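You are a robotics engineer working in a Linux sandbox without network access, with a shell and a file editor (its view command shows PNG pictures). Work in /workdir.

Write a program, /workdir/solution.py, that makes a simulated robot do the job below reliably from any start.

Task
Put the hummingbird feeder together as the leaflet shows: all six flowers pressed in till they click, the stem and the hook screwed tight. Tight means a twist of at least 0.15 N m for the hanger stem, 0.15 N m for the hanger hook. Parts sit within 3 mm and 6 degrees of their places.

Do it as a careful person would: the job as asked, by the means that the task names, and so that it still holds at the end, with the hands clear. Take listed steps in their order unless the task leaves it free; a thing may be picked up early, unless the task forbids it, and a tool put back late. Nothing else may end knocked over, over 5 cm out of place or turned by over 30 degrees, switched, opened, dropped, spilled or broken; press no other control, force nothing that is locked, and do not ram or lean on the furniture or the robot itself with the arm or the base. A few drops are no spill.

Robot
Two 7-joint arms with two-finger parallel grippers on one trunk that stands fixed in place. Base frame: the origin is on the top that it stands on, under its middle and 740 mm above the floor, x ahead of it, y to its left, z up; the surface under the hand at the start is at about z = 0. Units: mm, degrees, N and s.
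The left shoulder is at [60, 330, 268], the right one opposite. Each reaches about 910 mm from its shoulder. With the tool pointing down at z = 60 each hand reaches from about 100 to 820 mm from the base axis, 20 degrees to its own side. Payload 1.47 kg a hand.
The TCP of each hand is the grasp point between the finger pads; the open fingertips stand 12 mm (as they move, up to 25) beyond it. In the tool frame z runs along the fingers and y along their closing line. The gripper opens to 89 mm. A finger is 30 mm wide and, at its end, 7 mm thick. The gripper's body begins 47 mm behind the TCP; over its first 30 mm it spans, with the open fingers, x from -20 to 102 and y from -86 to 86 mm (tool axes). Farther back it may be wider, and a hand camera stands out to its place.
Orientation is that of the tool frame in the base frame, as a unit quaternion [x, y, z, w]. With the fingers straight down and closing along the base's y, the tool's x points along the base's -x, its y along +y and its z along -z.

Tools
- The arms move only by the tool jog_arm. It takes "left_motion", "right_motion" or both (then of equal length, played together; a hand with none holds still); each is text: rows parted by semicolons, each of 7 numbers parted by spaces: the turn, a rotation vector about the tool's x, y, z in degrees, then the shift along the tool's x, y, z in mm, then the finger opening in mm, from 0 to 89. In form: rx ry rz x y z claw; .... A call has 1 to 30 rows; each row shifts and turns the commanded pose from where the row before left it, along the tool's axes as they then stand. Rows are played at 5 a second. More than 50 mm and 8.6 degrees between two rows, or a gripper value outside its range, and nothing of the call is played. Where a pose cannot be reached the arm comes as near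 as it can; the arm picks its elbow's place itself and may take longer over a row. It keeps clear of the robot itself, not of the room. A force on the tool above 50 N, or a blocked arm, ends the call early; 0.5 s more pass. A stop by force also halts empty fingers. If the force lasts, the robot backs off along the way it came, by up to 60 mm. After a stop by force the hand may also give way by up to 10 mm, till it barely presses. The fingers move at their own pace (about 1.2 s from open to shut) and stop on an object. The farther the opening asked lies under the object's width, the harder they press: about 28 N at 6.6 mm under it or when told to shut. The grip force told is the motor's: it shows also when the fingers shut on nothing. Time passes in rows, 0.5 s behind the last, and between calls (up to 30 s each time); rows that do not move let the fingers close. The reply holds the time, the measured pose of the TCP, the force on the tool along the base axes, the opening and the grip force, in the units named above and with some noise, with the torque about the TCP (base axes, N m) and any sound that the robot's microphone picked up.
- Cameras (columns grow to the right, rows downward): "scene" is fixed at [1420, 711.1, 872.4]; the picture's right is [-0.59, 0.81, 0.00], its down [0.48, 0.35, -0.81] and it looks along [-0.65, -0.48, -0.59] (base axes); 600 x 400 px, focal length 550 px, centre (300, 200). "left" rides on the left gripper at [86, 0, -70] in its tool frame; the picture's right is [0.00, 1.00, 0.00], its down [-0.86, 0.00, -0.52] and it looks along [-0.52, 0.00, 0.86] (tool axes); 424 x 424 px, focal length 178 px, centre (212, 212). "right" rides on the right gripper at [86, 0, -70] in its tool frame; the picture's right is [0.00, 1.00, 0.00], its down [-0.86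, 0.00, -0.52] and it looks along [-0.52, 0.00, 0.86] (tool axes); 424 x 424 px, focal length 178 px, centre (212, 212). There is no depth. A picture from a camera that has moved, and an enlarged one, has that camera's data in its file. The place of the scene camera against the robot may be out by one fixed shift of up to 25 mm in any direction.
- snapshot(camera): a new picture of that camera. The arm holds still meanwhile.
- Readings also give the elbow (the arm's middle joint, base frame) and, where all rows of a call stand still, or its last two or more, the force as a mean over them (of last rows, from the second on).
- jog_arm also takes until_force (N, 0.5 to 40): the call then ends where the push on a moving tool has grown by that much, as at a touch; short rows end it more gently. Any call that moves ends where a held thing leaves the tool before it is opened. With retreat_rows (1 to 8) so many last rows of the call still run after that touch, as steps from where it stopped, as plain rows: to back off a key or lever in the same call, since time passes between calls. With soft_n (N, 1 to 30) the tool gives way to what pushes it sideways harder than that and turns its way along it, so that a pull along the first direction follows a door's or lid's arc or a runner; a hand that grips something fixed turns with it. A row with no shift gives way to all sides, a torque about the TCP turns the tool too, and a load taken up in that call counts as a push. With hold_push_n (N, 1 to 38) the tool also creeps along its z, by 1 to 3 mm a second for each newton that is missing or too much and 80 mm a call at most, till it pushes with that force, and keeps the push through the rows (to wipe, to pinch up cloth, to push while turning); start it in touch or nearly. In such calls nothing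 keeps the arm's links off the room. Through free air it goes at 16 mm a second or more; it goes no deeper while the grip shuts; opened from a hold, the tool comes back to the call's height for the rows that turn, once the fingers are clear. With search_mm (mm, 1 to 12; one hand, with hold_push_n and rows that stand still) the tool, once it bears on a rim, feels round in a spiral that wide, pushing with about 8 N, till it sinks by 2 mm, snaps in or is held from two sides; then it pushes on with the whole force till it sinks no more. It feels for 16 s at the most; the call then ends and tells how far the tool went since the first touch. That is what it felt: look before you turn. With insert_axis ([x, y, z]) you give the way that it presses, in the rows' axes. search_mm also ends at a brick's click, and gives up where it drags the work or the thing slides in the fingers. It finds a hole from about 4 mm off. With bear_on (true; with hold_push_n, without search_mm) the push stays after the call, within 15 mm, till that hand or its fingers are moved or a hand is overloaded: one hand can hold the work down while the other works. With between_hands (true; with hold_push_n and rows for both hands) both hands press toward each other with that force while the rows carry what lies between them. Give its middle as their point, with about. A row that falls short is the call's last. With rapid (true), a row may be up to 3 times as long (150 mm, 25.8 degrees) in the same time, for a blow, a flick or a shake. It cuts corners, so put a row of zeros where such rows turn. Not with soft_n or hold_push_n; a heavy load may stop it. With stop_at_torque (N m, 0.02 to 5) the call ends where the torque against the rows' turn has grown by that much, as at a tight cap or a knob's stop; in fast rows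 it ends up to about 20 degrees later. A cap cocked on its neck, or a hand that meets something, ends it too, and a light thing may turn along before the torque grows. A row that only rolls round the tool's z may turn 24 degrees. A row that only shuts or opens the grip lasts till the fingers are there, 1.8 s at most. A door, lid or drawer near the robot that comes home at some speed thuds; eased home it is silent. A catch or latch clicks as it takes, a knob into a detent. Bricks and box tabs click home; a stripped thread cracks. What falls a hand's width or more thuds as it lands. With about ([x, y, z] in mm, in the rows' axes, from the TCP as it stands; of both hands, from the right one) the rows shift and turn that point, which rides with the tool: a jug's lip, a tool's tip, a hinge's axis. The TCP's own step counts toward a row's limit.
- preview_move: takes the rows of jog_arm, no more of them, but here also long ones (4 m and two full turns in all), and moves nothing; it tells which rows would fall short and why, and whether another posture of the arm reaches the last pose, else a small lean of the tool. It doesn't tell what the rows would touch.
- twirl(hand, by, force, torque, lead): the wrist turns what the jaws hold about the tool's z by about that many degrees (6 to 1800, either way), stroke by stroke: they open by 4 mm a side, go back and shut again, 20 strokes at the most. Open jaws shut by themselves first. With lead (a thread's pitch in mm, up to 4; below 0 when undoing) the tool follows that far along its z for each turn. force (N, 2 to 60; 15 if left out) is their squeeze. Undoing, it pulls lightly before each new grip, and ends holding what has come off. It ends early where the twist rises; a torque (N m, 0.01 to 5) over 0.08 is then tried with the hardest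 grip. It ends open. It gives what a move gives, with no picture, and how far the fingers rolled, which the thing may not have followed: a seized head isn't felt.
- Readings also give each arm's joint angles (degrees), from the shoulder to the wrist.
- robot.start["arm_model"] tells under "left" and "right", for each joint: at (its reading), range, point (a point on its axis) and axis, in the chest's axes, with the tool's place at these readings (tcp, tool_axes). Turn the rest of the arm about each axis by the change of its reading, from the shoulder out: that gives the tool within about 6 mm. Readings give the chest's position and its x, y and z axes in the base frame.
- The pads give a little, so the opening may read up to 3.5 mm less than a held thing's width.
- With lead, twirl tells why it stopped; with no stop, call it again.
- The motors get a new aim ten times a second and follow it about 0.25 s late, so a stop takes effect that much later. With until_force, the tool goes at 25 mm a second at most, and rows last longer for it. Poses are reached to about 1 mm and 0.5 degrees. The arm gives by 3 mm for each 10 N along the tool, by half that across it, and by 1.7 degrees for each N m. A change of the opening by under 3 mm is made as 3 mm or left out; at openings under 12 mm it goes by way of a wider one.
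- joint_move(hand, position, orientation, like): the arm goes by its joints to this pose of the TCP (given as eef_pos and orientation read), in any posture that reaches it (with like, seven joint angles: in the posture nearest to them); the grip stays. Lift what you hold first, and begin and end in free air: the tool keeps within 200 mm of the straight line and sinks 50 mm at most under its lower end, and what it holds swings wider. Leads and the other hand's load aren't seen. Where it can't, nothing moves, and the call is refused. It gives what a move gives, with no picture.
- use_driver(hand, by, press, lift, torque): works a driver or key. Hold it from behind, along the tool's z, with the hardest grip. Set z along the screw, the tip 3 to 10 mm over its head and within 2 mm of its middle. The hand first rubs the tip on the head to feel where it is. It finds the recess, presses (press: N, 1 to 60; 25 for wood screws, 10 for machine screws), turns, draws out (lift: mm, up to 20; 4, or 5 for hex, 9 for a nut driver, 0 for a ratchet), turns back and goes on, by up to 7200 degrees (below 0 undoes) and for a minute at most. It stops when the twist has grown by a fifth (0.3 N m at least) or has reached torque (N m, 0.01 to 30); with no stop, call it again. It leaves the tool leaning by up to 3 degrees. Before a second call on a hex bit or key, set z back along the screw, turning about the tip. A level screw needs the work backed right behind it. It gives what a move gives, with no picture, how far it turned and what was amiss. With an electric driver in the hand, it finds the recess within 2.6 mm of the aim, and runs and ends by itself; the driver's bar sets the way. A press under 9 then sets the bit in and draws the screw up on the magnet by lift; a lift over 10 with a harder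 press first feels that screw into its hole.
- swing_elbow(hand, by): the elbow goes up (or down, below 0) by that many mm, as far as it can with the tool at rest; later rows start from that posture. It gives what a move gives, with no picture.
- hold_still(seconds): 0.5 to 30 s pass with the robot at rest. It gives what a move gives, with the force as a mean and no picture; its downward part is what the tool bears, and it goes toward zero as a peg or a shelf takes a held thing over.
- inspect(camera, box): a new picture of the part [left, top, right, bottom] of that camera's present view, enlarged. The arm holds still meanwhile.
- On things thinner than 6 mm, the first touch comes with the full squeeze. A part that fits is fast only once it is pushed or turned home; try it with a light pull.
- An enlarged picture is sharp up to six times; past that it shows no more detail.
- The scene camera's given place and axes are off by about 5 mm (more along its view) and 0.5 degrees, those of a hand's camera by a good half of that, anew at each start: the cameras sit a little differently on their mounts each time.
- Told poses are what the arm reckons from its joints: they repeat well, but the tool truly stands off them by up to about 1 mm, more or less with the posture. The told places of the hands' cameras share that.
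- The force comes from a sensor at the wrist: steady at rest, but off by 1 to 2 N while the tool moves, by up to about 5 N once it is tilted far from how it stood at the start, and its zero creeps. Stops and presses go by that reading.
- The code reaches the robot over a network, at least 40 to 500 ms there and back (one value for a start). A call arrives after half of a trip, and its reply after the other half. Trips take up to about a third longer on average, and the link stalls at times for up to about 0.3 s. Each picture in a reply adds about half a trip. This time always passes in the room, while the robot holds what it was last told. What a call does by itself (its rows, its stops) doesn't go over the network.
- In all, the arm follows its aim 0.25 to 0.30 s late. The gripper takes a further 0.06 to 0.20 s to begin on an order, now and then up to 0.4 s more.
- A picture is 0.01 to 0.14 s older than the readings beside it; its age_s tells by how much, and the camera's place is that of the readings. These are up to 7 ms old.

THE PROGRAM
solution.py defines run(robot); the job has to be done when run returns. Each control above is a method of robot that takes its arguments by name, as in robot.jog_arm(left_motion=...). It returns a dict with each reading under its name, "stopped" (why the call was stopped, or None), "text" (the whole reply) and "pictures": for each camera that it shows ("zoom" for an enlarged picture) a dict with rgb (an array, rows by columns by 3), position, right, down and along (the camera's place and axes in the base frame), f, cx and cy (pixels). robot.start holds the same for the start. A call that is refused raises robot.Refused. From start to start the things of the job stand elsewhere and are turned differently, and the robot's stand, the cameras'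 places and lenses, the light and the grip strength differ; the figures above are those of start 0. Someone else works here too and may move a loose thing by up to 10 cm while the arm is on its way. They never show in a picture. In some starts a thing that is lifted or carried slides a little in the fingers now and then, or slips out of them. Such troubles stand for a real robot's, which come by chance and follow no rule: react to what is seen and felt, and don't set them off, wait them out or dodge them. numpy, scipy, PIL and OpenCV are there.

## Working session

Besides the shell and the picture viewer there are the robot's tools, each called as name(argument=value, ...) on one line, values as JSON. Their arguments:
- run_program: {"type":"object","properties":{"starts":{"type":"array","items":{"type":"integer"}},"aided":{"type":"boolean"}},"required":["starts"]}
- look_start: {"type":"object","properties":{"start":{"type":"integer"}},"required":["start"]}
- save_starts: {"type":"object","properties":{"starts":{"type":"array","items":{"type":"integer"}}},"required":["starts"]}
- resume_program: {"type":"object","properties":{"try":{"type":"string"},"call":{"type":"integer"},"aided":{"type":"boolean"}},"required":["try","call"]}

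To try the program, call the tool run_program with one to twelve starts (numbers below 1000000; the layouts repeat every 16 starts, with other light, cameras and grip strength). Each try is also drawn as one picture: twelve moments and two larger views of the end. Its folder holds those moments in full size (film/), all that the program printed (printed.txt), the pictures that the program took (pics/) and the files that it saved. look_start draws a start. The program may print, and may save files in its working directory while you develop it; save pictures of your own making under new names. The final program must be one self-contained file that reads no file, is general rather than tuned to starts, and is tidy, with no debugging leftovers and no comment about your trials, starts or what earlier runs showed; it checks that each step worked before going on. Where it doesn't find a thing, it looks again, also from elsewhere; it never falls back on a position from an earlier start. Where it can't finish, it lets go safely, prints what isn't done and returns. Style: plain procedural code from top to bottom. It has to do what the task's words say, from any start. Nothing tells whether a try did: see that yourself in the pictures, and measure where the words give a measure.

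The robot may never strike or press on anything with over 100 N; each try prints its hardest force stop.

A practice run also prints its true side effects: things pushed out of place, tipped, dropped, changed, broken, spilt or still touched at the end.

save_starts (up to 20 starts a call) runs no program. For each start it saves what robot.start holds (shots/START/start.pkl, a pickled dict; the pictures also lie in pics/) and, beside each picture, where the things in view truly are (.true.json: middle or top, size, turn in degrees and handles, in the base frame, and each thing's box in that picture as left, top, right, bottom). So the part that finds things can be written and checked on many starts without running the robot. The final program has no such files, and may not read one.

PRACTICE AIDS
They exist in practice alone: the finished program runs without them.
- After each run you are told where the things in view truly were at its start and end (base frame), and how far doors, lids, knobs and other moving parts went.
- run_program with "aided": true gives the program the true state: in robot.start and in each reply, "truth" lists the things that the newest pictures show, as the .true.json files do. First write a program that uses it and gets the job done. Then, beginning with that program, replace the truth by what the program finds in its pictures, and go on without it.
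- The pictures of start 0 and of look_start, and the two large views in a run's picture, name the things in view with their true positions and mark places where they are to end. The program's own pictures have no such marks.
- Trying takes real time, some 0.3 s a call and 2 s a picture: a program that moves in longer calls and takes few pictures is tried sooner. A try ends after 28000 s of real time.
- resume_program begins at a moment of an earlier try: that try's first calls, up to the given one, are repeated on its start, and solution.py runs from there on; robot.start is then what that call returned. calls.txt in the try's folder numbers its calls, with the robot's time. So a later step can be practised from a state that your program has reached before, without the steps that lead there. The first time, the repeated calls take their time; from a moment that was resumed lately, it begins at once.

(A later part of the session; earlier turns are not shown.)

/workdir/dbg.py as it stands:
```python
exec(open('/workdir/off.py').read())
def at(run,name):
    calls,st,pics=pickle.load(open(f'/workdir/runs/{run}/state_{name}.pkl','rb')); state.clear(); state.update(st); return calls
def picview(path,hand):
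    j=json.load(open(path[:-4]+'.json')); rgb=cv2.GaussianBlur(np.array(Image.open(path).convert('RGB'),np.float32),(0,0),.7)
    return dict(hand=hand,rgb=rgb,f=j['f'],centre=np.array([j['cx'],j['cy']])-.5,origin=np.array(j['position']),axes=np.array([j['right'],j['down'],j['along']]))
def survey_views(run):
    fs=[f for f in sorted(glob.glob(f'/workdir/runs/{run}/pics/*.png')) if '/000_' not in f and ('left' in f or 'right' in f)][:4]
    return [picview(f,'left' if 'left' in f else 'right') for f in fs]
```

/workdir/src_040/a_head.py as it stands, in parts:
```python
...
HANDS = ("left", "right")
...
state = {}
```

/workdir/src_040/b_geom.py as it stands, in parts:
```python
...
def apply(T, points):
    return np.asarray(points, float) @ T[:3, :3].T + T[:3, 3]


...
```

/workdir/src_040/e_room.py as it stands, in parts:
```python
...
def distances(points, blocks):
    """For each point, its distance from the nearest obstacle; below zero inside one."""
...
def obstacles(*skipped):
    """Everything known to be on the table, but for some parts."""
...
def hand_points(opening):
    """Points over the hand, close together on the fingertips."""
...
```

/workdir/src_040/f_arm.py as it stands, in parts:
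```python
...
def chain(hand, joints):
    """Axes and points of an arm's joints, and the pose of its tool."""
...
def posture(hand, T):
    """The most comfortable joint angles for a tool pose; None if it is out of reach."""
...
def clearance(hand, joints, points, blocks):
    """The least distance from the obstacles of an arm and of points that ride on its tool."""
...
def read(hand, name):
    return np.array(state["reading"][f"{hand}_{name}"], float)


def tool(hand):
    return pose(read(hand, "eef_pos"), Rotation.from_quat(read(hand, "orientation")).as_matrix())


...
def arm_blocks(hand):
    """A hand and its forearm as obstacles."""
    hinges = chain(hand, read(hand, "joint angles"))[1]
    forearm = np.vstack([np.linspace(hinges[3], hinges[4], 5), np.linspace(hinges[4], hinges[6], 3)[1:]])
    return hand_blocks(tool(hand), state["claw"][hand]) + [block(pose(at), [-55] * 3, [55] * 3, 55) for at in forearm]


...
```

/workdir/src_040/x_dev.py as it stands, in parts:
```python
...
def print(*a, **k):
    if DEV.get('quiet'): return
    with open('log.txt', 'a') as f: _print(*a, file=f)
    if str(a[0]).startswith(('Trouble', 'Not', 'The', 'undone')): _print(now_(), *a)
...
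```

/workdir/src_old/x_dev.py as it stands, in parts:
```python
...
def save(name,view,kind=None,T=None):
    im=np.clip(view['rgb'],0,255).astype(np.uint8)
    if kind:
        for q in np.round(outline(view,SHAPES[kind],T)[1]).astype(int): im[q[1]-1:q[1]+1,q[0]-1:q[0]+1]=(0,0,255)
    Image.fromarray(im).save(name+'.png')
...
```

```bash
cd /workdir; grep -n -B6 -A3 "no longer" runs/040_start140/log.txt | cut -c1-200 | head -40; grep -n -B6 -A3 "no longer" runs/040_start142/log.txt | cut -c1-200 | sed -n 1,45p;  grep -n -B6 -A3 "no longer" runs/040_start130/log.txt | cut -c1-200
```

```text
52-   [c241 t406] pick left (19, 0, 0, 6) w 27.6 hd 1 tl 2 d046 flower [685.1, 289.4, 10.5] tilt 1.4 agree 0.95 moved [ 0.4 -0.  -0. ] 
53-   [c245 t412] measure_held d047 flower agree 0.72 shift(tool) [1.6 0.1 0.6] axis change 1.0 w 27.6 TRUE d=[ 1.3 -2.2  1.2] tilt 1 
54-   [c248 t416] lower [503.7 -52.8  39.8] depth 5.7 hd -45 tl 1 
55-   [c255 t424] locate left d048 cover [506.7, -105.2, 27.3] tilt 0.0 agree 0.98 moved [ 0.  0. -0.] TRUE d=[-0.3  0.8 -4. ] tilt 0 
56-   [c255 t424] open_holes open 1 filled 5 
57-   [c262 t438] pick FAILED d051 agree 0.57
58:Trouble: the flower is no longer where it was.
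59-    [c262 t438] free_hands 2
60-   [c275 t461] survey {'board': ([564.0, 160.0], -2), 'leaflet': ([360.0, -176.0], -2)}[('dish', [504.0, -95.0]), ('cover', [504.0, -95.0]), ('stem', [492.0, 73.0]), ('hook', [503.0, 146.0]), ('moa
61-   [c280 t470] locate left d052 cover [506.7, -105.8, 27.3] tilt 0.0 agree 0.98 moved [ 0.  0. -0.] TRUE d=[-0.3  0.2 -4. ] tilt 0 
62-   [c280 t470] open_holes open 1 filled 5 
63-   [c287 t481] examine d055 flower [703.6, 184.7, 32.1] tilt 180.0 agree 0.89 TRUE d=[-0.4 -0.3 -1.4] tilt 180 
64-   [c291 t491] pick FAILED d056 agree 0.57
65:Trouble: the flower is no longer where it was.
66-    [c291 t491] free_hands 3
67-   [c297 t503] locate left d057 cover [506.9, -105.5, 27.3] tilt 0.0 agree 0.98 moved [ 0.  0. -0.] TRUE d=[-0.1  0.5 -4. ] tilt 0 
68-   [c297 t503] open_holes open 1 filled 5 
69-   [c304 t514] examine d060 flower [703.9, 184.2, 32.3] tilt 180.0 agree 0.89 TRUE d=[-0.1 -0.8 -1.3] tilt 180 
70-   [c308 t524] pick FAILED d061 agree 0.57
71:Trouble: the flower is no longer where it was.
72-    [c308 t524] free_hands 4
73-   [c321 t549] survey {'board': ([564.0, 158.0], -2), 'leaflet': ([360.0, -176.0], -2)}[('dish', [504.0, -95.0]), ('cover', [505.0, -95.0]), ('stem', [492.0, 73.0]), ('hook', [503.0, 146.0]), ('moa
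74-   [c326 t558] locate left d062 cover [507.0, -105.4, 27.3] tilt 0.0 agree 0.99 moved [ 0. -0. -0.] TRUE d=[ 0.   0.6 -4. ] tilt 0 
75-   [c326 t558] open_holes open 1 filled 5 
76-   [c333 t571] examine d065 flower [704.1, 184.3, 32.5] tilt 180.0 agree 0.89 TRUE d=[ 0.1 -0.7 -1.1] tilt 180 
77-   [c337 t581] pick FAILED d066 agree 0.57
78:Trouble: the flower is no longer where it was.
79-    [c337 t581] free_hands 5
80-   [c343 t593] locate left d067 cover [507.0, -105.6, 27.3] tilt 0.0 agree 0.99 moved [-0. -0. -0.] TRUE d=[-0.   0.4 -4. ] tilt 0 
81-   [c343 t593] open_holes open 1 filled 5 
82-   [c350 t604] examine d070 flower [703.7, 184.3, 31.8] tilt 180.0 agree 0.89 TRUE d=[-0.3 -0.7 -1.8] tilt 180 
83-   [c354 t614] pick FAILED d071 agree 0.58
84:Trouble: the flower is no longer where it was.
85-    [c354 t614] free_hands 6
86-   [c367 t638] survey {'board': ([564.0, 158.0], -2), 'leaflet': ([360.0, -176.0], -2)}[('dish', [505.0, -96.0]), ('cover', [505.0, -96.0]), ('stem', [492.0, 73.0]), ('hook', [503.0, 146.0]), ('moa
87-   [c372 t648] locate left d072 cover [506.4, -105.2, 27.3] tilt 0.0 agree 0.99 moved [0. 0. 0.] TRUE d=[-0.6  0.8 -4. ] tilt 0 
88-   [c372 t648] open_holes open 1 filled 5 
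89-   [c379 t660] examine d075 flower [703.9, 184.5, 31.2] tilt 180.0 agree 0.89 TRUE d=[-0.1 -0.5 -2.3] tilt 180 
90-   [c383 t670] pick FAILED d076 agree 0.58
91:Trouble: the flower is no longer where it was.
35-     stop [c150 t246] stopped in row 5 (left force [ 653.3 -128.6   78.7] F [-0.2, 0.5, 0.0] Tz -0.04
36-   [c150 t246] lower [ 666.1 -134.4   39.9] depth -2.8 hd -30 tl 61 
37-   [c153 t250] lower [ 664.9 -133.2   39.9] depth 5.2 hd -30 tl 61 
38-   [c160 t259] locate left d028 cover [608.7, -134.2, 27.3] tilt 0.0 agree 0.99 moved [-0.  0. -0.] TRUE d=[ 1.7 -0.2 -3.9] tilt 0 
39-   [c160 t259] open_holes open 4 filled 2 
40-   [c167 t272] pick FAILED d031 agree 0.00
41:Trouble: the flower is no longer where it was.
42-    [c167 t272] free_hands 1
43-   [c173 t281] locate left d032 cover [609.2, -134.3, 27.4] tilt 0.0 agree 0.99 moved [ 0. -0.  0.] TRUE d=[ 2.2 -0.3 -3.9] tilt 0 
44-   [c173 t281] open_holes open 4 filled 2 
--
51-   [c215 t350] pick left (19, -12, -8, 3) w 28.7 hd -2 tl 47 d041 flower [660.5, 189.5, 13.7] tilt 59.2 agree 0.96 moved [1.8 0.1 0.1] 
52-   [c221 t358] measure_held d042 flower agree 0.72 shift(tool) [ 0.3 -0.8 -0. ] axis change 0.6 w 28.7 TRUE d=[0.6 0.1 0.2] tilt 1 
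53-   [c224 t362] lower [633.8 -87.2  39.8] depth 6.0 hd 60 tl 12 
54-   [c231 t372] locate left d043 cover [608.7, -134.0, 27.3] tilt 0.0 agree 0.98 moved [-0.  0. -0.] TRUE d=[ 2.7  0.  -3.9] tilt 0 
55-   [c231 t372] open_holes open 2 filled 4 
56-   [c238 t386] pick FAILED d046 agree 0.56
57:Trouble: the flower is no longer where it was.
58-    [c238 t386] free_hands 2
59-   [c251 t409] survey {'board': ([570.0, 154.0], 0), 'leaflet': ([342.0, -190.0], 9)}[('dish', [605.0, -140.0]), ('cover', [606.0, -139.0]), ('flower', [751.0, 178.0]), ('stem', [501.0, 70.0]), ('h
60-   [c256 t418] locate left d047 cover [607.7, -134.4, 27.3] tilt 0.0 agree 0.98 moved [-0.  0. -0.] TRUE d=[ 1.7 -0.4 -3.9] tilt 0 
61-   [c256 t418] open_holes open 2 filled 4 
62-   [c263 t428] examine d050 flower [710.9, 151.2, 31.9] tilt 180.0 agree 0.91 TRUE d=[ 0.9  1.2 -1.7] tilt 180 
63-   [c267 t439] pick FAILED d051 agree 0.57
64:Trouble: the flower is no longer where it was.
65-    [c267 t439] free_hands 3
66-   [c273 t450] locate left d052 cover [608.3, -134.4, 27.3] tilt 0.0 agree 0.99 moved [-0. -0.  0.] TRUE d=[ 2.3 -0.4 -3.9] tilt 0 
67-   [c273 t450] open_holes open 2 filled 4 
68-   [c280 t460] examine d055 flower [710.4, 151.2, 31.2] tilt 180.0 agree 0.91 TRUE d=[ 0.4  1.2 -2.4] tilt 180 
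69-   [c284 t472] pick FAILED d056 agree 0.57
70:Trouble: the flower is no longer where it was.
71-    [c284 t472] free_hands 4
72-   [c297 t495] survey {'board': ([570.0, 156.0], 0), 'leaflet': ([344.0, -196.0], 9)}[('dish', [605.0, -139.0]), ('cover', [606.0, -139.0]), ('flower', [751.0, 178.0]), ('stem', [501.0, 70.0]), ('h
73-   [c302 t506] locate left d057 cover [608.4, -134.5, 27.3] tilt 0.0 agree 0.99 moved [ 0. -0.  0.] TRUE d=[ 2.4 -0.5 -3.9] tilt 0 
74-   [c302 t506] open_holes open 2 filled 4 
75-   [c309 t516] examine d060 flower [710.8, 151.1, 31.9] tilt 180.0 agree 0.91 TRUE d=[ 0.8  1.1 -1.6] tilt 180 
76-   [c313 t527] pick FAILED d061 agree 0.56
77:Trouble: the flower is no longer where it was.
78-    [c313 t527] free_hands 5
79-   [c319 t537] locate left d062 cover [607.6, -135.3, 27.3] tilt 0.0 agree 0.98 moved [ 0.  0. -0.] TRUE d=[ 1.6 -1.3 -3.9] tilt 0 
80-   [c319 t537] open_holes open 2 filled 4 
81-   [c326 t546] examine d065 flower [710.8, 151.0, 31.6] tilt 180.0 agree 0.91 TRUE d=[ 0.8  1.  -1.9] tilt 180 
82-   [c330 t557] pick FAILED d066 agree 0.56
83:Trouble: the flower is no longer where it was.
84-    [c330 t557] free_hands 6
21-   [c91 t172] examine d016 flower [524.3, 196.2, 9.8] tilt 1.8 agree 0.93 TRUE d=[-0.1 -0.7 -0.6] tilt 0 
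22-   [c95 t181] examine d017 flower [522.1, 283.0, 10.2] tilt 3.0 agree 0.92 TRUE d=[ 0.5 -0.1 -0.3] tilt 0 
23-   [c99 t189] examine d018 flower [445.4, 298.2, 10.2] tilt 2.1 agree 0.93 TRUE d=[ 0.4 -0.2 -0.3] tilt 0 
24-   [c103 t198] examine d019 flower [378.0, 231.3, 9.7] tilt 1.1 agree 0.93 TRUE d=[ 0.1 -0.9 -0.7] tilt 0 
25-   [c107 t206] examine d020 moat [391.3, 405.6, 8.9] tilt 1.3 agree 0.97 TRUE d=[ 0.3  0.2 -1.1] tilt 0 
26-   [c111 t216] pick FAILED d021 agree 0.04
27:Trouble: the flower is no longer where it was.
28-    [c111 t216] free_hands 1
29-   [c117 t226] locate left d022 cover [578.1, -42.0, 27.3] tilt 0.0 agree 0.99 moved [ 0. -0.  0.] TRUE d=[-0.9 -2.  -4. ] tilt 0 
30-   [c117 t226] open_holes open 6 filled 0 
```

```bash
cd /workdir; cat mont.py; python3 - <<'E'
from PIL import Image
import glob
fs=[glob.glob('runs/040_start140/d055*')[0],glob.glob('runs/040_start140/d056*')[0],glob.glob('runs/040_start142/d050*')[0],glob.glob('runs/040_start142/d051*')[0]]
ims=[Image.open(f) for f in fs]; print([i.size for i in ims])
W=max(ims[0].width+ims[1].width,ims[2].width+ims[3].width); H=ims[0].height
o=Image.new('RGB',(W,2*H))
o.paste(ims[0],(0,0));o.paste(ims[1],(ims[0].width,0));o.paste(ims[2],(0,H));o.paste(ims[3],(ims[2].width,H));o.save('v/a.png')
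E
grep -n -B8 -A3 "did not get hold" runs/040_start140/log.txt runs/040_start128/log.txt | cut -c1-220; grep -n -B8 -A12 "blocked" runs/040_start129/log.txt | cut -c1-220
```

```text
import sys
from PIL import Image
out=sys.argv[1]; cols=int(sys.argv[2]); fs=sys.argv[3:]
ims=[Image.open(f).convert('RGB') for f in fs]
w=max(i.width for i in ims);h=max(i.height for i in ims)
M=Image.new('RGB',(w*cols,h*((len(ims)+cols-1)//cols)))
for k,i in enumerate(ims): M.paste(i,((k%cols)*w,(k//cols)*h))
M.save(out); print(M.size,[i.size for i in ims])
[(848, 424), (424, 424), (848, 424), (424, 424)]
runs/040_start140/log.txt-29-   [c132 t232] locate left d023 cover [509.0, -105.4, 27.3] tilt 0.0 agree 0.99 moved [ 0. -0.  0.] TRUE d=[ 0.   0.6 -4. ] tilt 0 
runs/040_start140/log.txt-30-   [c132 t232] open_holes open 5 filled 1 
runs/040_start140/log.txt-31-   [c143 t251] pick left (19, 0, 0, 6) w 28.8 hd -9 tl 3 d026 flower [559.2, 192.5, 10.8] tilt 3.1 agree 0.95 moved [ 0.5  0.1 -0. ] 
runs/040_start140/log.txt-32-   [c147 t258] measure_held d027 flower agree 0.76 shift(tool) [-0.1  0.2 -0. ] axis change 2.5 w 28.8 TRUE d=[ 0.7 -0.8  0.7] tilt 3 
runs/040_start140/log.txt-33-   [c150 t263] lower [ 512.9 -160.2   39.8] depth 5.8 hd -45 tl 3 
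runs/040_start140/log.txt-34-   [c157 t271] locate left d028 cover [509.3, -106.1, 27.3] tilt 0.0 agree 0.98 moved [-0.  0. -0.] TRUE d=[ 0.3 -1.1 -4. ] tilt 0 
runs/040_start140/log.txt-35-   [c157 t271] open_holes open 4 filled 2 
runs/040_start140/log.txt-36-   [c169 t290] pick FAILED d031 agree 0.96
runs/040_start140/log.txt:37:Trouble: the left hand did not get hold of the flower.
runs/040_start140/log.txt-38-    [c169 t290] free_hands 1
runs/040_start140/log.txt-39-   [c175 t300] locate left d032 cover [508.3, -105.0, 27.3] tilt 0.0 agree 0.99 moved [-0.  0. -0.] TRUE d=[-0.7  0.  -4. ] tilt 0 
runs/040_start140/log.txt-40-   [c175 t300] open_holes open 4 filled 2 
--
runs/040_start128/log.txt-34-   [c159 t256] locate left d028 cover [549.9, -3.5, 27.3] tilt 0.0 agree 0.99 moved [-0. -0. -0.] TRUE d=[-2.1  0.5 -4. ] tilt 0 
runs/040_start128/log.txt-35-   [c159 t256] open_holes open 4 filled 2 
runs/040_start128/log.txt-36-   [c170 t276] pick left (19, 0, 0, 6) w 28.0 hd 0 tl 1 d031 flower [362.5, 297.9, 11.1] tilt 0.5 agree 0.96 moved [-0.  -0.3 -0. ] 
runs/040_start128/log.txt-37-   [c174 t283] measure_held d032 flower agree 0.91 shift(tool) [ 0.7 -0.   0.1] axis change 1.2 w 28.0 TRUE d=[-0.7  0.6  0.3] tilt 0 
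runs/040_start128/log.txt-38-   [c177 t288] lower [536.6 -56.3  39.8] depth 5.5 hd -30 tl 1 
runs/040_start128/log.txt-39-   [c184 t295] locate left d033 cover [550.0, -3.4, 27.3] tilt 0.0 agree 0.99 moved [-0.  0. -0.] TRUE d=[-2.   0.6 -4. ] tilt 0 
runs/040_start128/log.txt-40-   [c184 t295] open_holes open 3 filled 3 
runs/040_start128/log.txt-41-   [c196 t315] pick FAILED d036 agree 0.96
runs/040_start128/log.txt:42:Trouble: the left hand did not get hold of the flower.
runs/040_start128/log.txt-43-    [c196 t315] free_hands 1
runs/040_start128/log.txt-44-   [c202 t324] locate left d037 cover [550.2, -3.7, 27.2] tilt 0.0 agree 0.98 moved [-0. -0. -0.] TRUE d=[-1.8  0.3 -4. ] tilt 0 
runs/040_start128/log.txt-45-   [c202 t324] open_holes open 3 filled 3 
101-   [c391 t704] measure_held d065 moat agree 0.96 shift(tool) [-0.5 -0.6 -0.2] axis change 1.1 w 55.5 TRUE d=[ 0.8  0.1 -0.3] tilt 2 
102-   [c394 t709] lower [608.3 -82.  164.6] depth 12.9 hd -30 tl 25 
103-== [c397 t715] screw_hook_on
104-   [c402 t723] locate right d066 cover [606.4, -80.5, 27.1] tilt 0.0 agree 0.97 moved [0. 0. 0.] TRUE d=[-1.6  0.5 -4.2] tilt 0 
105-   [c415 t766] pick left (5.6, -108, -8, 3) w 21.5 hd 105 tl 9 d068 hook [715.9, 76.4, 24.4] tilt 115.1 agree 0.93 moved [-0.8  0.6 -0. ] 
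106-   [c416 t766] measure_held d069 hook agree 0.92 shift(tool) [-0.  -0.4  0.1] axis change 0.2 w 21.5 TRUE d=[-0.4  1.1  1. ] tilt 115 
107-   [c424 t783] measure_held d070 hook agree 0.88 shift(tool) [-0.   0.  -0.2] axis change 1.5 w 21.5 TRUE d=[ 0.8 -0.3 -1.6] tilt 30 
108-   [c432 t794] measure_held d071 hook agree 0.88 shift(tool) [ 1.   0.1 -0. ] axis change 1.3 w 4.8 TRUE d=[-0.2 -0.3 -1.6] tilt 30 
109:     stop [c433 t797] stopped in row 4 (left  hand): the arm was blocked (hand on something outside); the commanded pose is now the measured one [488.6 253.1 137.1] F [1.0, 0.5, 1.2] Tz -0.13
110:Trouble: the left hand was stopped: stopped in row 4 (left hand): the arm was blocked (hand on something outside); the commanded pose is now the measured one.
111-    [c433 t797] free_hands 1
112-     stop [c438 t809] stopped in row 8 (righ force [494.5 204.6  56.3] F [-0.2, -0.3, 0.9] Tz 0.02
113-   [c440 t812] set_down  
114-   [c446 t823] locate right d072 cover [606.7, -80.5, 27.1] tilt 0.0 agree 0.97 moved [ 0. -0.  0.] TRUE d=[-1.3  0.5 -4.2] tilt 0 
115-   [c454 t839] examine d074 hook [494.3, 205.2, 9.0] tilt 0.6 agree 0.78 TRUE d=[-0.8 -0.  -1.6] tilt 0 
116-   [c463 t861] pick right (38, 0, 0, 16) w 4.8 hd 43 tl 1 d075 hook [493.7, 204.7, 9.1] tilt 0.5 agree 0.87 moved [-0.5 -0.5  0. ] 
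117-   [c466 t867] measure_held d076 hook agree 0.86 shift(tool) [-0.3  0.  -0.1] axis change 0.1 w 4.8 TRUE d=[-0.7 -0.2 -1.9] tilt 1 
118-   [c467 t867] find_stud d077 stud [605.8, -82.1, 164.6] tilt 0.0 agree 0.81 moved [-0.9 -1.6  0. ] 
119-   [c470 t873] borne -0.30 z 216.9 j7 -149 
120-     stop [c472 t876] stopped in row 5 (righ force [605.6 -82.  208.5] F [0.8, 0.7, 0.2] Tz 0.01
121-   [c472 t876] lower [605.8 -82.1 164.6] depth 2.6 hd 175 tl 0 
122-   [c474 t886] twist by 300 z 207.6 j7 137 F [ 1.4 -0.6  4.2] T [-0.06, 0.13, 0.04] w 4.8 
```

View /workdir/v/a.png

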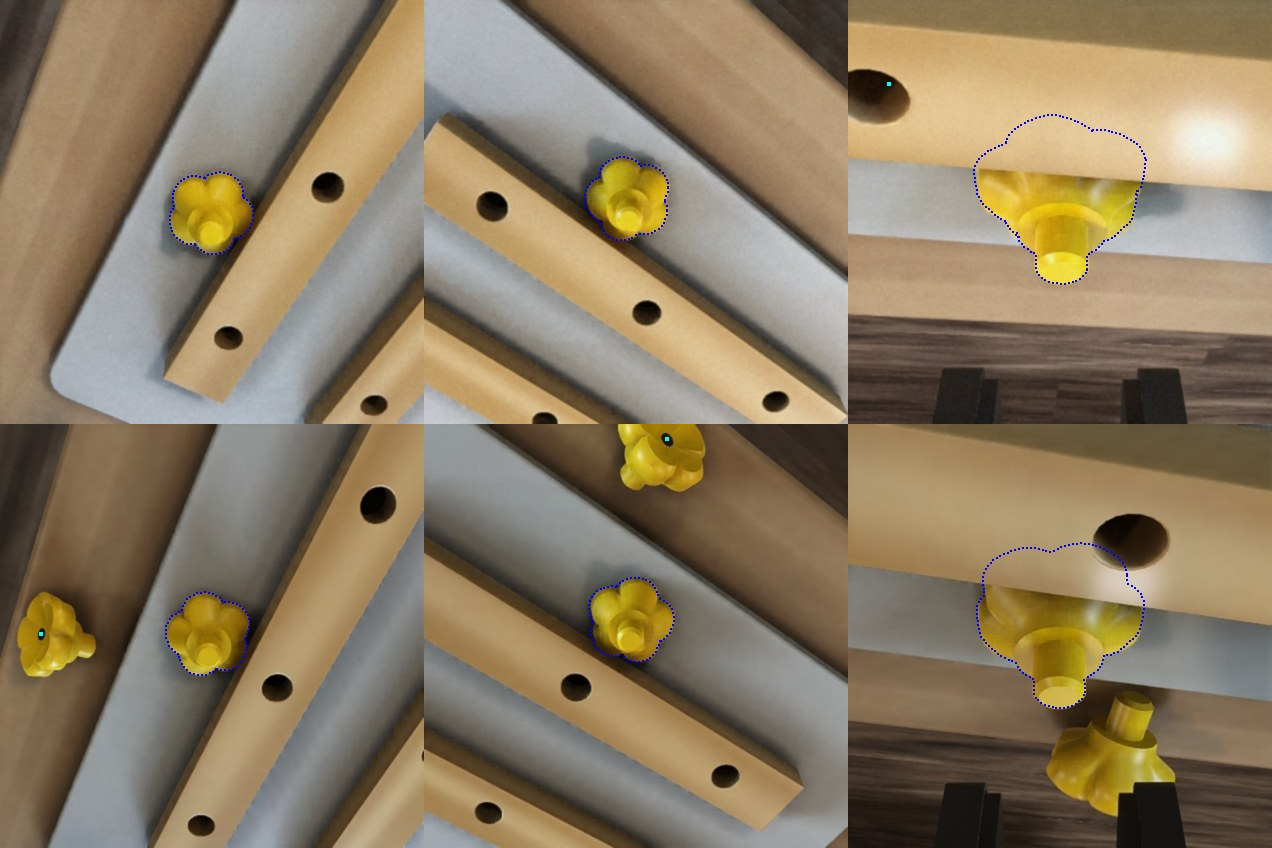

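```bash
cd /workdir; sed -n 1,28p runs/040_start140/log.txt | cut -c1-200 | grep -E "examine|pick"; sed -n 38,52p runs/040_start140/log.txt | cut -c1-200; echo; grep -E "examine|pick|Trouble|set_down" runs/040_start128/log.txt | cut -c1-200; echo;  grep -E "examine|pick|Trouble|set_down" runs/040_start142/log.txt | cut -c1-200 | head -24; python3 mont.py v/a.png 3 runs/040_start140/d031* runs/040_start128/d036* runs/040_start142/d031*
```

```text
   [c37 t66] pick right (21, 0, 0, 6) w 32.0 hd -25 tl 1 d004 cover [552.0, -496.3, 10.3] tilt 0.3 agree 0.96 moved [-0.3 -0.1  0.1] 
   [c70 t118] examine d011 stem [492.2, 73.0, 8.5] tilt 0.1 agree 0.81 TRUE d=[-0.8  0.  -1.3] tilt 0 
   [c77 t131] examine d013 flower [724.0, 67.6, 10.8] tilt 1.7 agree 0.95 TRUE d=[-0.2 -0.6  0.3] tilt 0 
   [c81 t138] examine d014 flower [724.8, 156.3, 11.0] tilt 0.6 agree 0.95 TRUE d=[-0.1 -0.6  0.6] tilt 0 
   [c85 t146] examine d015 flower [684.7, 289.4, 10.5] tilt 1.6 agree 0.94 TRUE d=[ 0.4 -0.6  0. ] tilt 0 
   [c89 t154] examine d016 flower [558.6, 192.3, 10.9] tilt 3.3 agree 0.93 TRUE d=[-0.  -0.6  0.4] tilt 0 
   [c93 t162] examine d017 flower [542.1, 278.1, 10.0] tilt 2.6 agree 0.94 TRUE d=[-0.4 -0.1 -0.4] tilt 0 
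   [c97 t169] examine d018 flower [429.9, 247.5, 9.8] tilt 1.7 agree 0.93 TRUE d=[-0.4 -0.5 -0.6] tilt 0 
   [c105 t186] examine d019 hook [503.4, 145.8, 21.9] tilt 102.1 agree 0.74 TRUE d=[-0.7  0.9 -1.6] tilt 101 cpu 7
   [c109 t194] examine d020 moat [396.9, 151.5, 8.2] tilt 24.1 agree 0.95 TRUE d=[-0.2 -0.2 -1.1] tilt 23 
   [c118 t213] pick left (19, 0, 0, 6) w 28.8 hd -20 tl 1 d021 flower [724.3, 67.8, 10.8] tilt 1.5 agree 0.96 moved [0.3 0.2 0. ] 
    [c169 t290] free_hands 1
   [c175 t300] locate left d032 cover [508.3, -105.0, 27.3] tilt 0.0 agree 0.99 moved [-0.  0. -0.] TRUE d=[-0.7  0.  -4. ] tilt 0 
   [c175 t300] open_holes open 4 filled 2 
   [c182 t310] examine d035 flower [704.1, 184.3, 32.8] tilt 180.0 agree 0.89 TRUE d=[ 0.1 -0.7 -0.8] tilt 180 
   [c190 t326] pick left (19, 0, 0, 6) w 27.6 hd -10 tl 2 d036 flower [430.0, 247.7, 9.8] tilt 1.5 agree 0.96 moved [0.1 0.2 0. ] 
   [c194 t334] measure_held d037 flower agree 0.75 shift(tool) [0.1 0.  0. ] axis change 2.0 w 27.6 TRUE d=[-0.3 -0.8 -0.1] tilt 2 
   [c197 t338] lower [552.6 -75.8  39.8] depth 5.9 hd -45 tl 2 
   [c204 t347] locate left d038 cover [508.5, -105.4, 27.3] tilt 0.0 agree 0.99 moved [-0.  0. -0.] TRUE d=[-0.5 -0.4 -4. ] tilt 0 
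   [c204 t347] open_holes open 3 filled 3 
   [c215 t366] pick left (19, 0, 0, 6) w 28.4 hd -6 tl 2 d041 flower [542.3, 278.5, 10.0] tilt 2.4 agree 0.96 moved [ 0.3  0.4 -0. ] 
   [c219 t372] measure_held d042 flower agree 0.72 shift(tool) [-0.   0.2 -0.1] axis change 1.5 w 28.4 TRUE d=[ 0.2 -0.5  0.6] tilt 2 
   [c222 t377] lower [ 463.  -136.3   39.8] depth 5.3 hd -45 tl 1 
   [c229 t385] locate left d043 cover [506.5, -105.7, 27.3] tilt 0.0 agree 0.98 moved [-0. -0. -0.] TRUE d=[-1.5  0.3 -4. ] tilt 0 
   [c229 t385] open_holes open 2 filled 4 
   [c241 t406] pick left (19, 0, 0, 6) w 27.6 hd 1 tl 2 d046 flower [685.1, 289.4, 10.5] tilt 1.4 agree 0.95 moved [ 0.4 -0.  -0. ] 

   [c39 t63] pick right (21, 0, 0, 6) w 30.8 hd 0 tl 0 d004 cover [633.6, -293.0, 10.6] tilt 0.2 agree 0.88 moved [-0.2  0.5  0.2] 
   [c72 t114] examine d011 flower [437.0, 153.4, 1.9] tilt 55.3 agree 0.93 TRUE d=[-1.3  0.8 -0.5] tilt 58 
   [c79 t124] examine d013 flower [662.6, 430.4, 10.2] tilt 1.1 agree 0.93 TRUE d=[-1.5 -0.8 -0.3] tilt 0 
   [c83 t131] examine d014 flower [598.9, 165.5, 9.9] tilt 0.7 agree 0.95 TRUE d=[-1.1 -0.3 -0.5] tilt 0 
   [c87 t138] examine d015 flower [567.5, 438.8, 9.7] tilt 1.0 agree 0.94 TRUE d=[-1.6 -1.  -0.7] tilt 0 
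   [c95 t154] examine d016 hook [714.0, 270.3, 8.9] tilt 85.4 agree 0.78 TRUE d=[-1.1 -0.7 -1. ] tilt 87 
   [c99 t161] examine d017 stem [448.5, 220.1, 8.9] tilt 0.2 agree 0.80 TRUE d=[-1.3 -0.  -0.9] tilt 0 
   [c103 t169] examine d018 flower [362.6, 298.3, 11.1] tilt 0.4 agree 0.94 TRUE d=[-1.3  0.3  0.6] tilt 0 
   [c107 t176] examine d019 flower [372.3, 193.8, 13.0] tilt 57.7 agree 0.96 TRUE d=[-2.4  0.8  0.1] tilt 59 
   [c111 t184] examine d020 moat [478.5, 295.8, 9.5] tilt 0.6 agree 0.96 TRUE d=[-1.4 -0.2 -0.5] tilt 0 
   [c120 t200] pick left (19, 0, 0, 6) w 28.8 hd -21 tl 1 d021 flower [598.6, 165.5, 10.0] tilt 0.7 agree 0.97 moved [-0.3 -0.   0. ] 
   [c145 t236] pick left (19, 48, -8, 3) w 28.0 hd -30 tl 11 d026 flower [437.5, 153.1, 1.9] tilt 55.3 agree 0.94 moved [ 0.5 -0.2 -0. ] 
   [c170 t276] pick left (19, 0, 0, 6) w 28.0 hd 0 tl 1 d031 flower [362.5, 297.9, 11.1] tilt 0.5 agree 0.96 moved [-0.  -0.3 -0. ] 
   [c196 t315] pick FAILED d036 agree 0.96
Trouble: the left hand did not get hold of the flower.
   [c209 t335] examine d040 flower [514.4, 393.8, 32.1] tilt 180.0 agree 0.90 TRUE d=[-1.6 -0.2 -1.4] tilt 180 
   [c218 t351] pick left (19, 0, 0, 6) w 28.8 hd 12 tl 1 d041 flower [663.0, 430.7, 10.2] tilt 0.8 agree 0.96 moved [0.4 0.3 0. ] 
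   [c243 t390] pick left (4, 156, 0, 3) w 8.8 hd 3 tl 24 d046 flower [515.1, 393.7, 32.1] tilt 180.0 agree 0.89 moved [ 0.7 -0.1  0. ] 
   [c249 t403] set_down  
Trouble: a flower that lay on its face had to be turned over first.
   [c274 t448] examine d050 flower [377.4, 325.1, 13.5] tilt 58.5 agree 0.93 TRUE d=[-1.6 -0.7  0.5] tilt 58 
   [c282 t464] pick left (19, 60, -8, 3) w 29.2 hd -84 tl 3 d051 flower [377.3, 324.8, 13.5] tilt 58.6 agree 0.92 moved [-0.1 -0.3 -0. ] 
   [c310 t508] pick left None w 28.8 hd -10 tl 0 d056 flower [371.8, 193.7, 13.0] tilt 57.9 agree 0.95 moved [-0.5 -0.2  0.1] 
   [c316 t518] set_down  
Trouble: the flower had to be taken out into the open first.
   [c329 t540] examine d060 flower [384.0, 336.2, 13.2] tilt 58.0 agree 0.94 TRUE d=[-1.7 -0.2  0.3] tilt 58 
   [c337 t557] pick left (19, 60, -8, 3) w 28.4 hd 175 tl 21 d061 flower [384.6, 336.9, 13.2] tilt 58.0 agree 0.94 moved [ 0.6  0.8 -0. ] 
   [c412 t674] pick right (73.3, 0, 0, 16) w 19.2 hd 59 tl 0 d074 stem [450.2, 219.6, 8.9] tilt 0.4 agree 0.75 moved [ 1.7 -0.4  0. ] 
   [c482 t813] pick left (19, 0, 0, 11) w 55.6 hd 1 tl 0 d079 moat [478.4, 295.6, 9.3] tilt 0.4 agree 0.97 moved [-0.1 -0.2 -0.1] 
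   [c509 t859] pick left (5.6, -84, -8, 3) w 22.0 hd -18 tl 2 d083 hook [714.2, 270.4, 9.0] tilt 85.7 agree 0.91 moved [0.2 0.1 0.1] 

   [c39 t64] pick right (21, 0, 0, 6) w 30.7 hd -4 tl 0 d004 cover [589.5, -427.1, 10.8] tilt 0.3 agree 0.97 moved [-0.3  0.3  0.5] 
   [c72 t113] examine d011 flower [590.6, 66.4, 13.5] tilt 58.3 agree 0.94 TRUE d=[ 1.5 -0.2  0.6] tilt 58 
   [c79 t123] examine d013 flower [750.7, 177.9, 4.2] tilt 58.6 agree 0.93 TRUE d=[2.5 0.5 1.2] tilt 58 
   [c83 t130] examine d014 flower [732.2, 239.8, 10.3] tilt 0.6 agree 0.95 TRUE d=[ 1.3  0.9 -0.2] tilt 0 
   [c87 t137] examine d015 flower [677.7, 276.3, 10.3] tilt 0.9 agree 0.95 TRUE d=[ 1.5  1.2 -0.1] tilt 0 
   [c91 t144] examine d016 stem [501.4, 69.7, 7.5] tilt 0.3 agree 0.82 TRUE d=[ 1.5 -0.  -2.3] tilt 0 
   [c95 t152] examine d017 flower [658.7, 189.4, 13.6] tilt 59.1 agree 0.93 TRUE d=[0.9 0.6 0.5] tilt 58 
   [c99 t159] examine d018 flower [455.5, -5.7, 3.2] tilt 58.7 agree 0.90 TRUE d=[ 1.1 -1.   0.2] tilt 58 
   [c103 t166] examine d019 hook [499.2, 266.8, 22.8] tilt 109.9 agree 0.76 TRUE d=[ 1.4 -0.1 -1.2] tilt 109 
   [c107 t176] examine d020 moat [414.4, 294.3, 8.3] tilt 0.9 agree 0.96 TRUE d=[ 1.4  0.5 -1.7] tilt 0 
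   [c115 t191] pick left (19, 60, -8, 3) w 29.3 hd -123 tl 2 d021 flower [455.3, -6.5, 3.2] tilt 58.6 agree 0.94 moved [-0.2 -0.8 -0. ] 
   [c140 t231] pick left (19, 60, -8, 3) w 28.4 hd -163 tl 8 d026 flower [589.5, 65.5, 13.5] tilt 58.4 agree 0.95 moved [-1.1 -0.9 -0. ] 
   [c167 t272] pick FAILED d031 agree 0.00
Trouble: the flower is no longer where it was.
   [c180 t293] examine d035 flower [710.7, 151.1, 31.8] tilt 180.0 agree 0.91 TRUE d=[ 0.7  1.1 -1.7] tilt 180 
   [c189 t312] pick left (19, 12, 0, 6) w 27.5 hd -88 tl 12 d036 flower [678.2, 275.2, 10.3] tilt 0.8 agree 0.96 moved [ 0.5 -1.  -0.1] 
   [c215 t350] pick left (19, -12, -8, 3) w 28.7 hd -2 tl 47 d041 flower [660.5, 189.5, 13.7] tilt 59.2 agree 0.96 moved [1.8 0.1 0.1] 
   [c238 t386] pick FAILED d046 agree 0.56
Trouble: the flower is no longer where it was.
   [c263 t428] examine d050 flower [710.9, 151.2, 31.9] tilt 180.0 agree 0.91 TRUE d=[ 0.9  1.2 -1.7] tilt 180 
   [c267 t439] pick FAILED d051 agree 0.57
Trouble: the flower is no longer where it was.
   [c280 t460] examine d055 flower [710.4, 151.2, 31.2] tilt 180.0 agree 0.91 TRUE d=[ 0.4  1.2 -2.4] tilt 180 
   [c284 t472] pick FAILED d056 agree 0.57
(1272, 424) [(424, 424), (424, 424), (424, 424)]
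```

View /workdir/v/a.png

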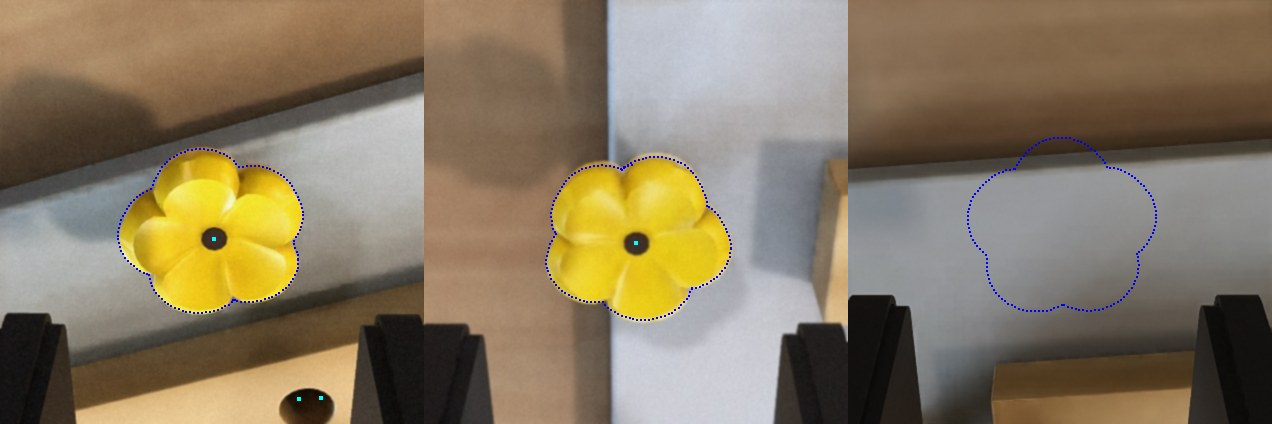

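```bash
cd /workdir; cat > /tmp/q.py <<'E'
exec(open('/workdir/dbg.py').read())
at('040_start129','free1')
print(state['reading']['text'][:900])
for h in HANDS:
    T=tool(h); j=read(h,'joint angles'); print(h,j,'\n',np.round(T,2))
    ax,hin,_=chain(h,j); print(np.round(hin))
    P=apply(T,hand_points(28)); d=distances(P,obstacles()); k=d.argmin(); print('body min',d[k],P[k],hand_points(28)[k], 'lowest',P[:,2].min())
    print('clear',clearance(h,j,hand_points(28),obstacles()), 'planned',posture(h,T))
print(state['fixtures']['board'])
print(distances(apply(tool('left'),hand_points(28)),arm_blocks('right')).min())
E
python3 /tmp/q.py; sed -n 424,436p runs/040_start129/calls.txt; ls runs/040_start129/film; grep -n "" runs/040_start129/printed.txt | head
```

```text
time: 796.8
left_eef_pos: [488.6, 253.1, 137.1]
left_orientation: [0.391, 0.396, -0.187, 0.809]
left_force: [1.0, 0.5, 1.2]
left_ft_torque: [0.21, 0.04, -0.13]
left_grip_width: 27.8
left_finger_force: 0.1
left_joint angles: [-15.2, 41.8, -9.8, 137.3, 101.2, 118.5, -28.8]
left_elbow: [283.0, 400.1, 452.2]
right_eef_pos: [538.9, 130.0, 229.5]
right_orientation: [0.935, 0.248, 0.245, -0.069]
right_force: [-0.2, 1.0, -2.2]
right_ft_torque: [-0.03, -0.14, -0.06]
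right_grip_width: 4.8
right_finger_force: 26.7
right_joint angles: [43.5, 19.8, 1.8, 102.2, -15.4, 30.2, 26.7]
right_elbow: [166.9, -227.0, 526.0]
left joints allow a turn about the tool's z of: [150.0, -200.0]
the left wrist leant on something, up to 30 N
chest position: [0.2, 0.2, 268.1]
chest axes: [[1.0, 0.0, 0.0], [0.0, 1.0, 0.0], [0.0, 0.0, 1.0]]
stops so far: 1
stopped in row 4 (left hand): the arm was blocked (hand on somethin
left [-15.2  41.8  -9.8 137.3 101.2 118.5 -28.8] 
 [[  0.6   0.6   0.5 488.6]
 [  0.    0.6  -0.8 253.1]
 [ -0.8   0.5   0.4 137.1]
 [  0.    0.    0.    1. ]]
[[ 60. 330. 268.]
 [ 60. 330. 268.]
 [249. 381. 487.]
 [284. 400. 452.]
 [348. 469. 114.]
 [348. 469. 114.]
 [414. 370.  80.]]
body min -2.206818115852826 [489.1 315.8   2.2] [ 107.  -26. -100.] lowest 2.206818115852826
clear -2.302020167184452 planned [-26.2  41.3   0.4 137.   97.2 111.9 -29.8]
right [ 43.5  19.8   1.8 102.2 -15.4  30.2  26.7] 
 [[  0.8   0.5   0.4 538.9]
 [  0.4  -0.9   0.2 130. ]
 [  0.5  -0.   -0.9 229.5]
 [  0.    0.    0.    1. ]]
[[  60. -330.  268.]
 [  60. -330.  268.]
 [ 132. -261.  544.]
 [ 167. -226.  526.]
 [ 400.   10.  410.]
 [ 400.   10.  410.]
 [ 475.   93.  360.]]
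body min 151.46178199481554 [542.3  55.7 244.5] [-22.   66.  -30.2] lowest 200.39644559039874
clear 75.97554010534992 planned [ 45.3  19.7  -0.2 102.3 -14.1  30.1  25.8]
[[  1.    0.1   0.  570. ]
 [ -0.1   1.    0.  208. ]
 [  0.    0.    1.    0. ]
 [  0.    0.    0.    1. ]]
111.38177146700382
424 783.7 s inspect
425 785.8 s jog_arm
426 789.0 s jog_arm
427 790.6 s jog_arm
428 792.2 s jog_arm
429 794.0 s jog_arm
430 794.3 s inspect
431 794.8 s inspect
432 796.8 s jog_arm
433 799.1 s jog_arm
434 802.1 s joint_move
435 804.6 s joint_move
436 806.6 s jog_arm
00_0s.png
01_38s.png
02_87s.png
03_130s.png
04_191s.png
05_301s.png
06_417s.png
07_644s.png
08_670s.png
09_791s.png
10_974s.png
11_1004s.png
1:[c433 t797] Trouble: the left hand was stopped: stopped in row 4 (left hand): the arm was blocked (hand on something outside); the commanded pose is now the measured one.
2:[c533 t1004] The feeder is put together.
```

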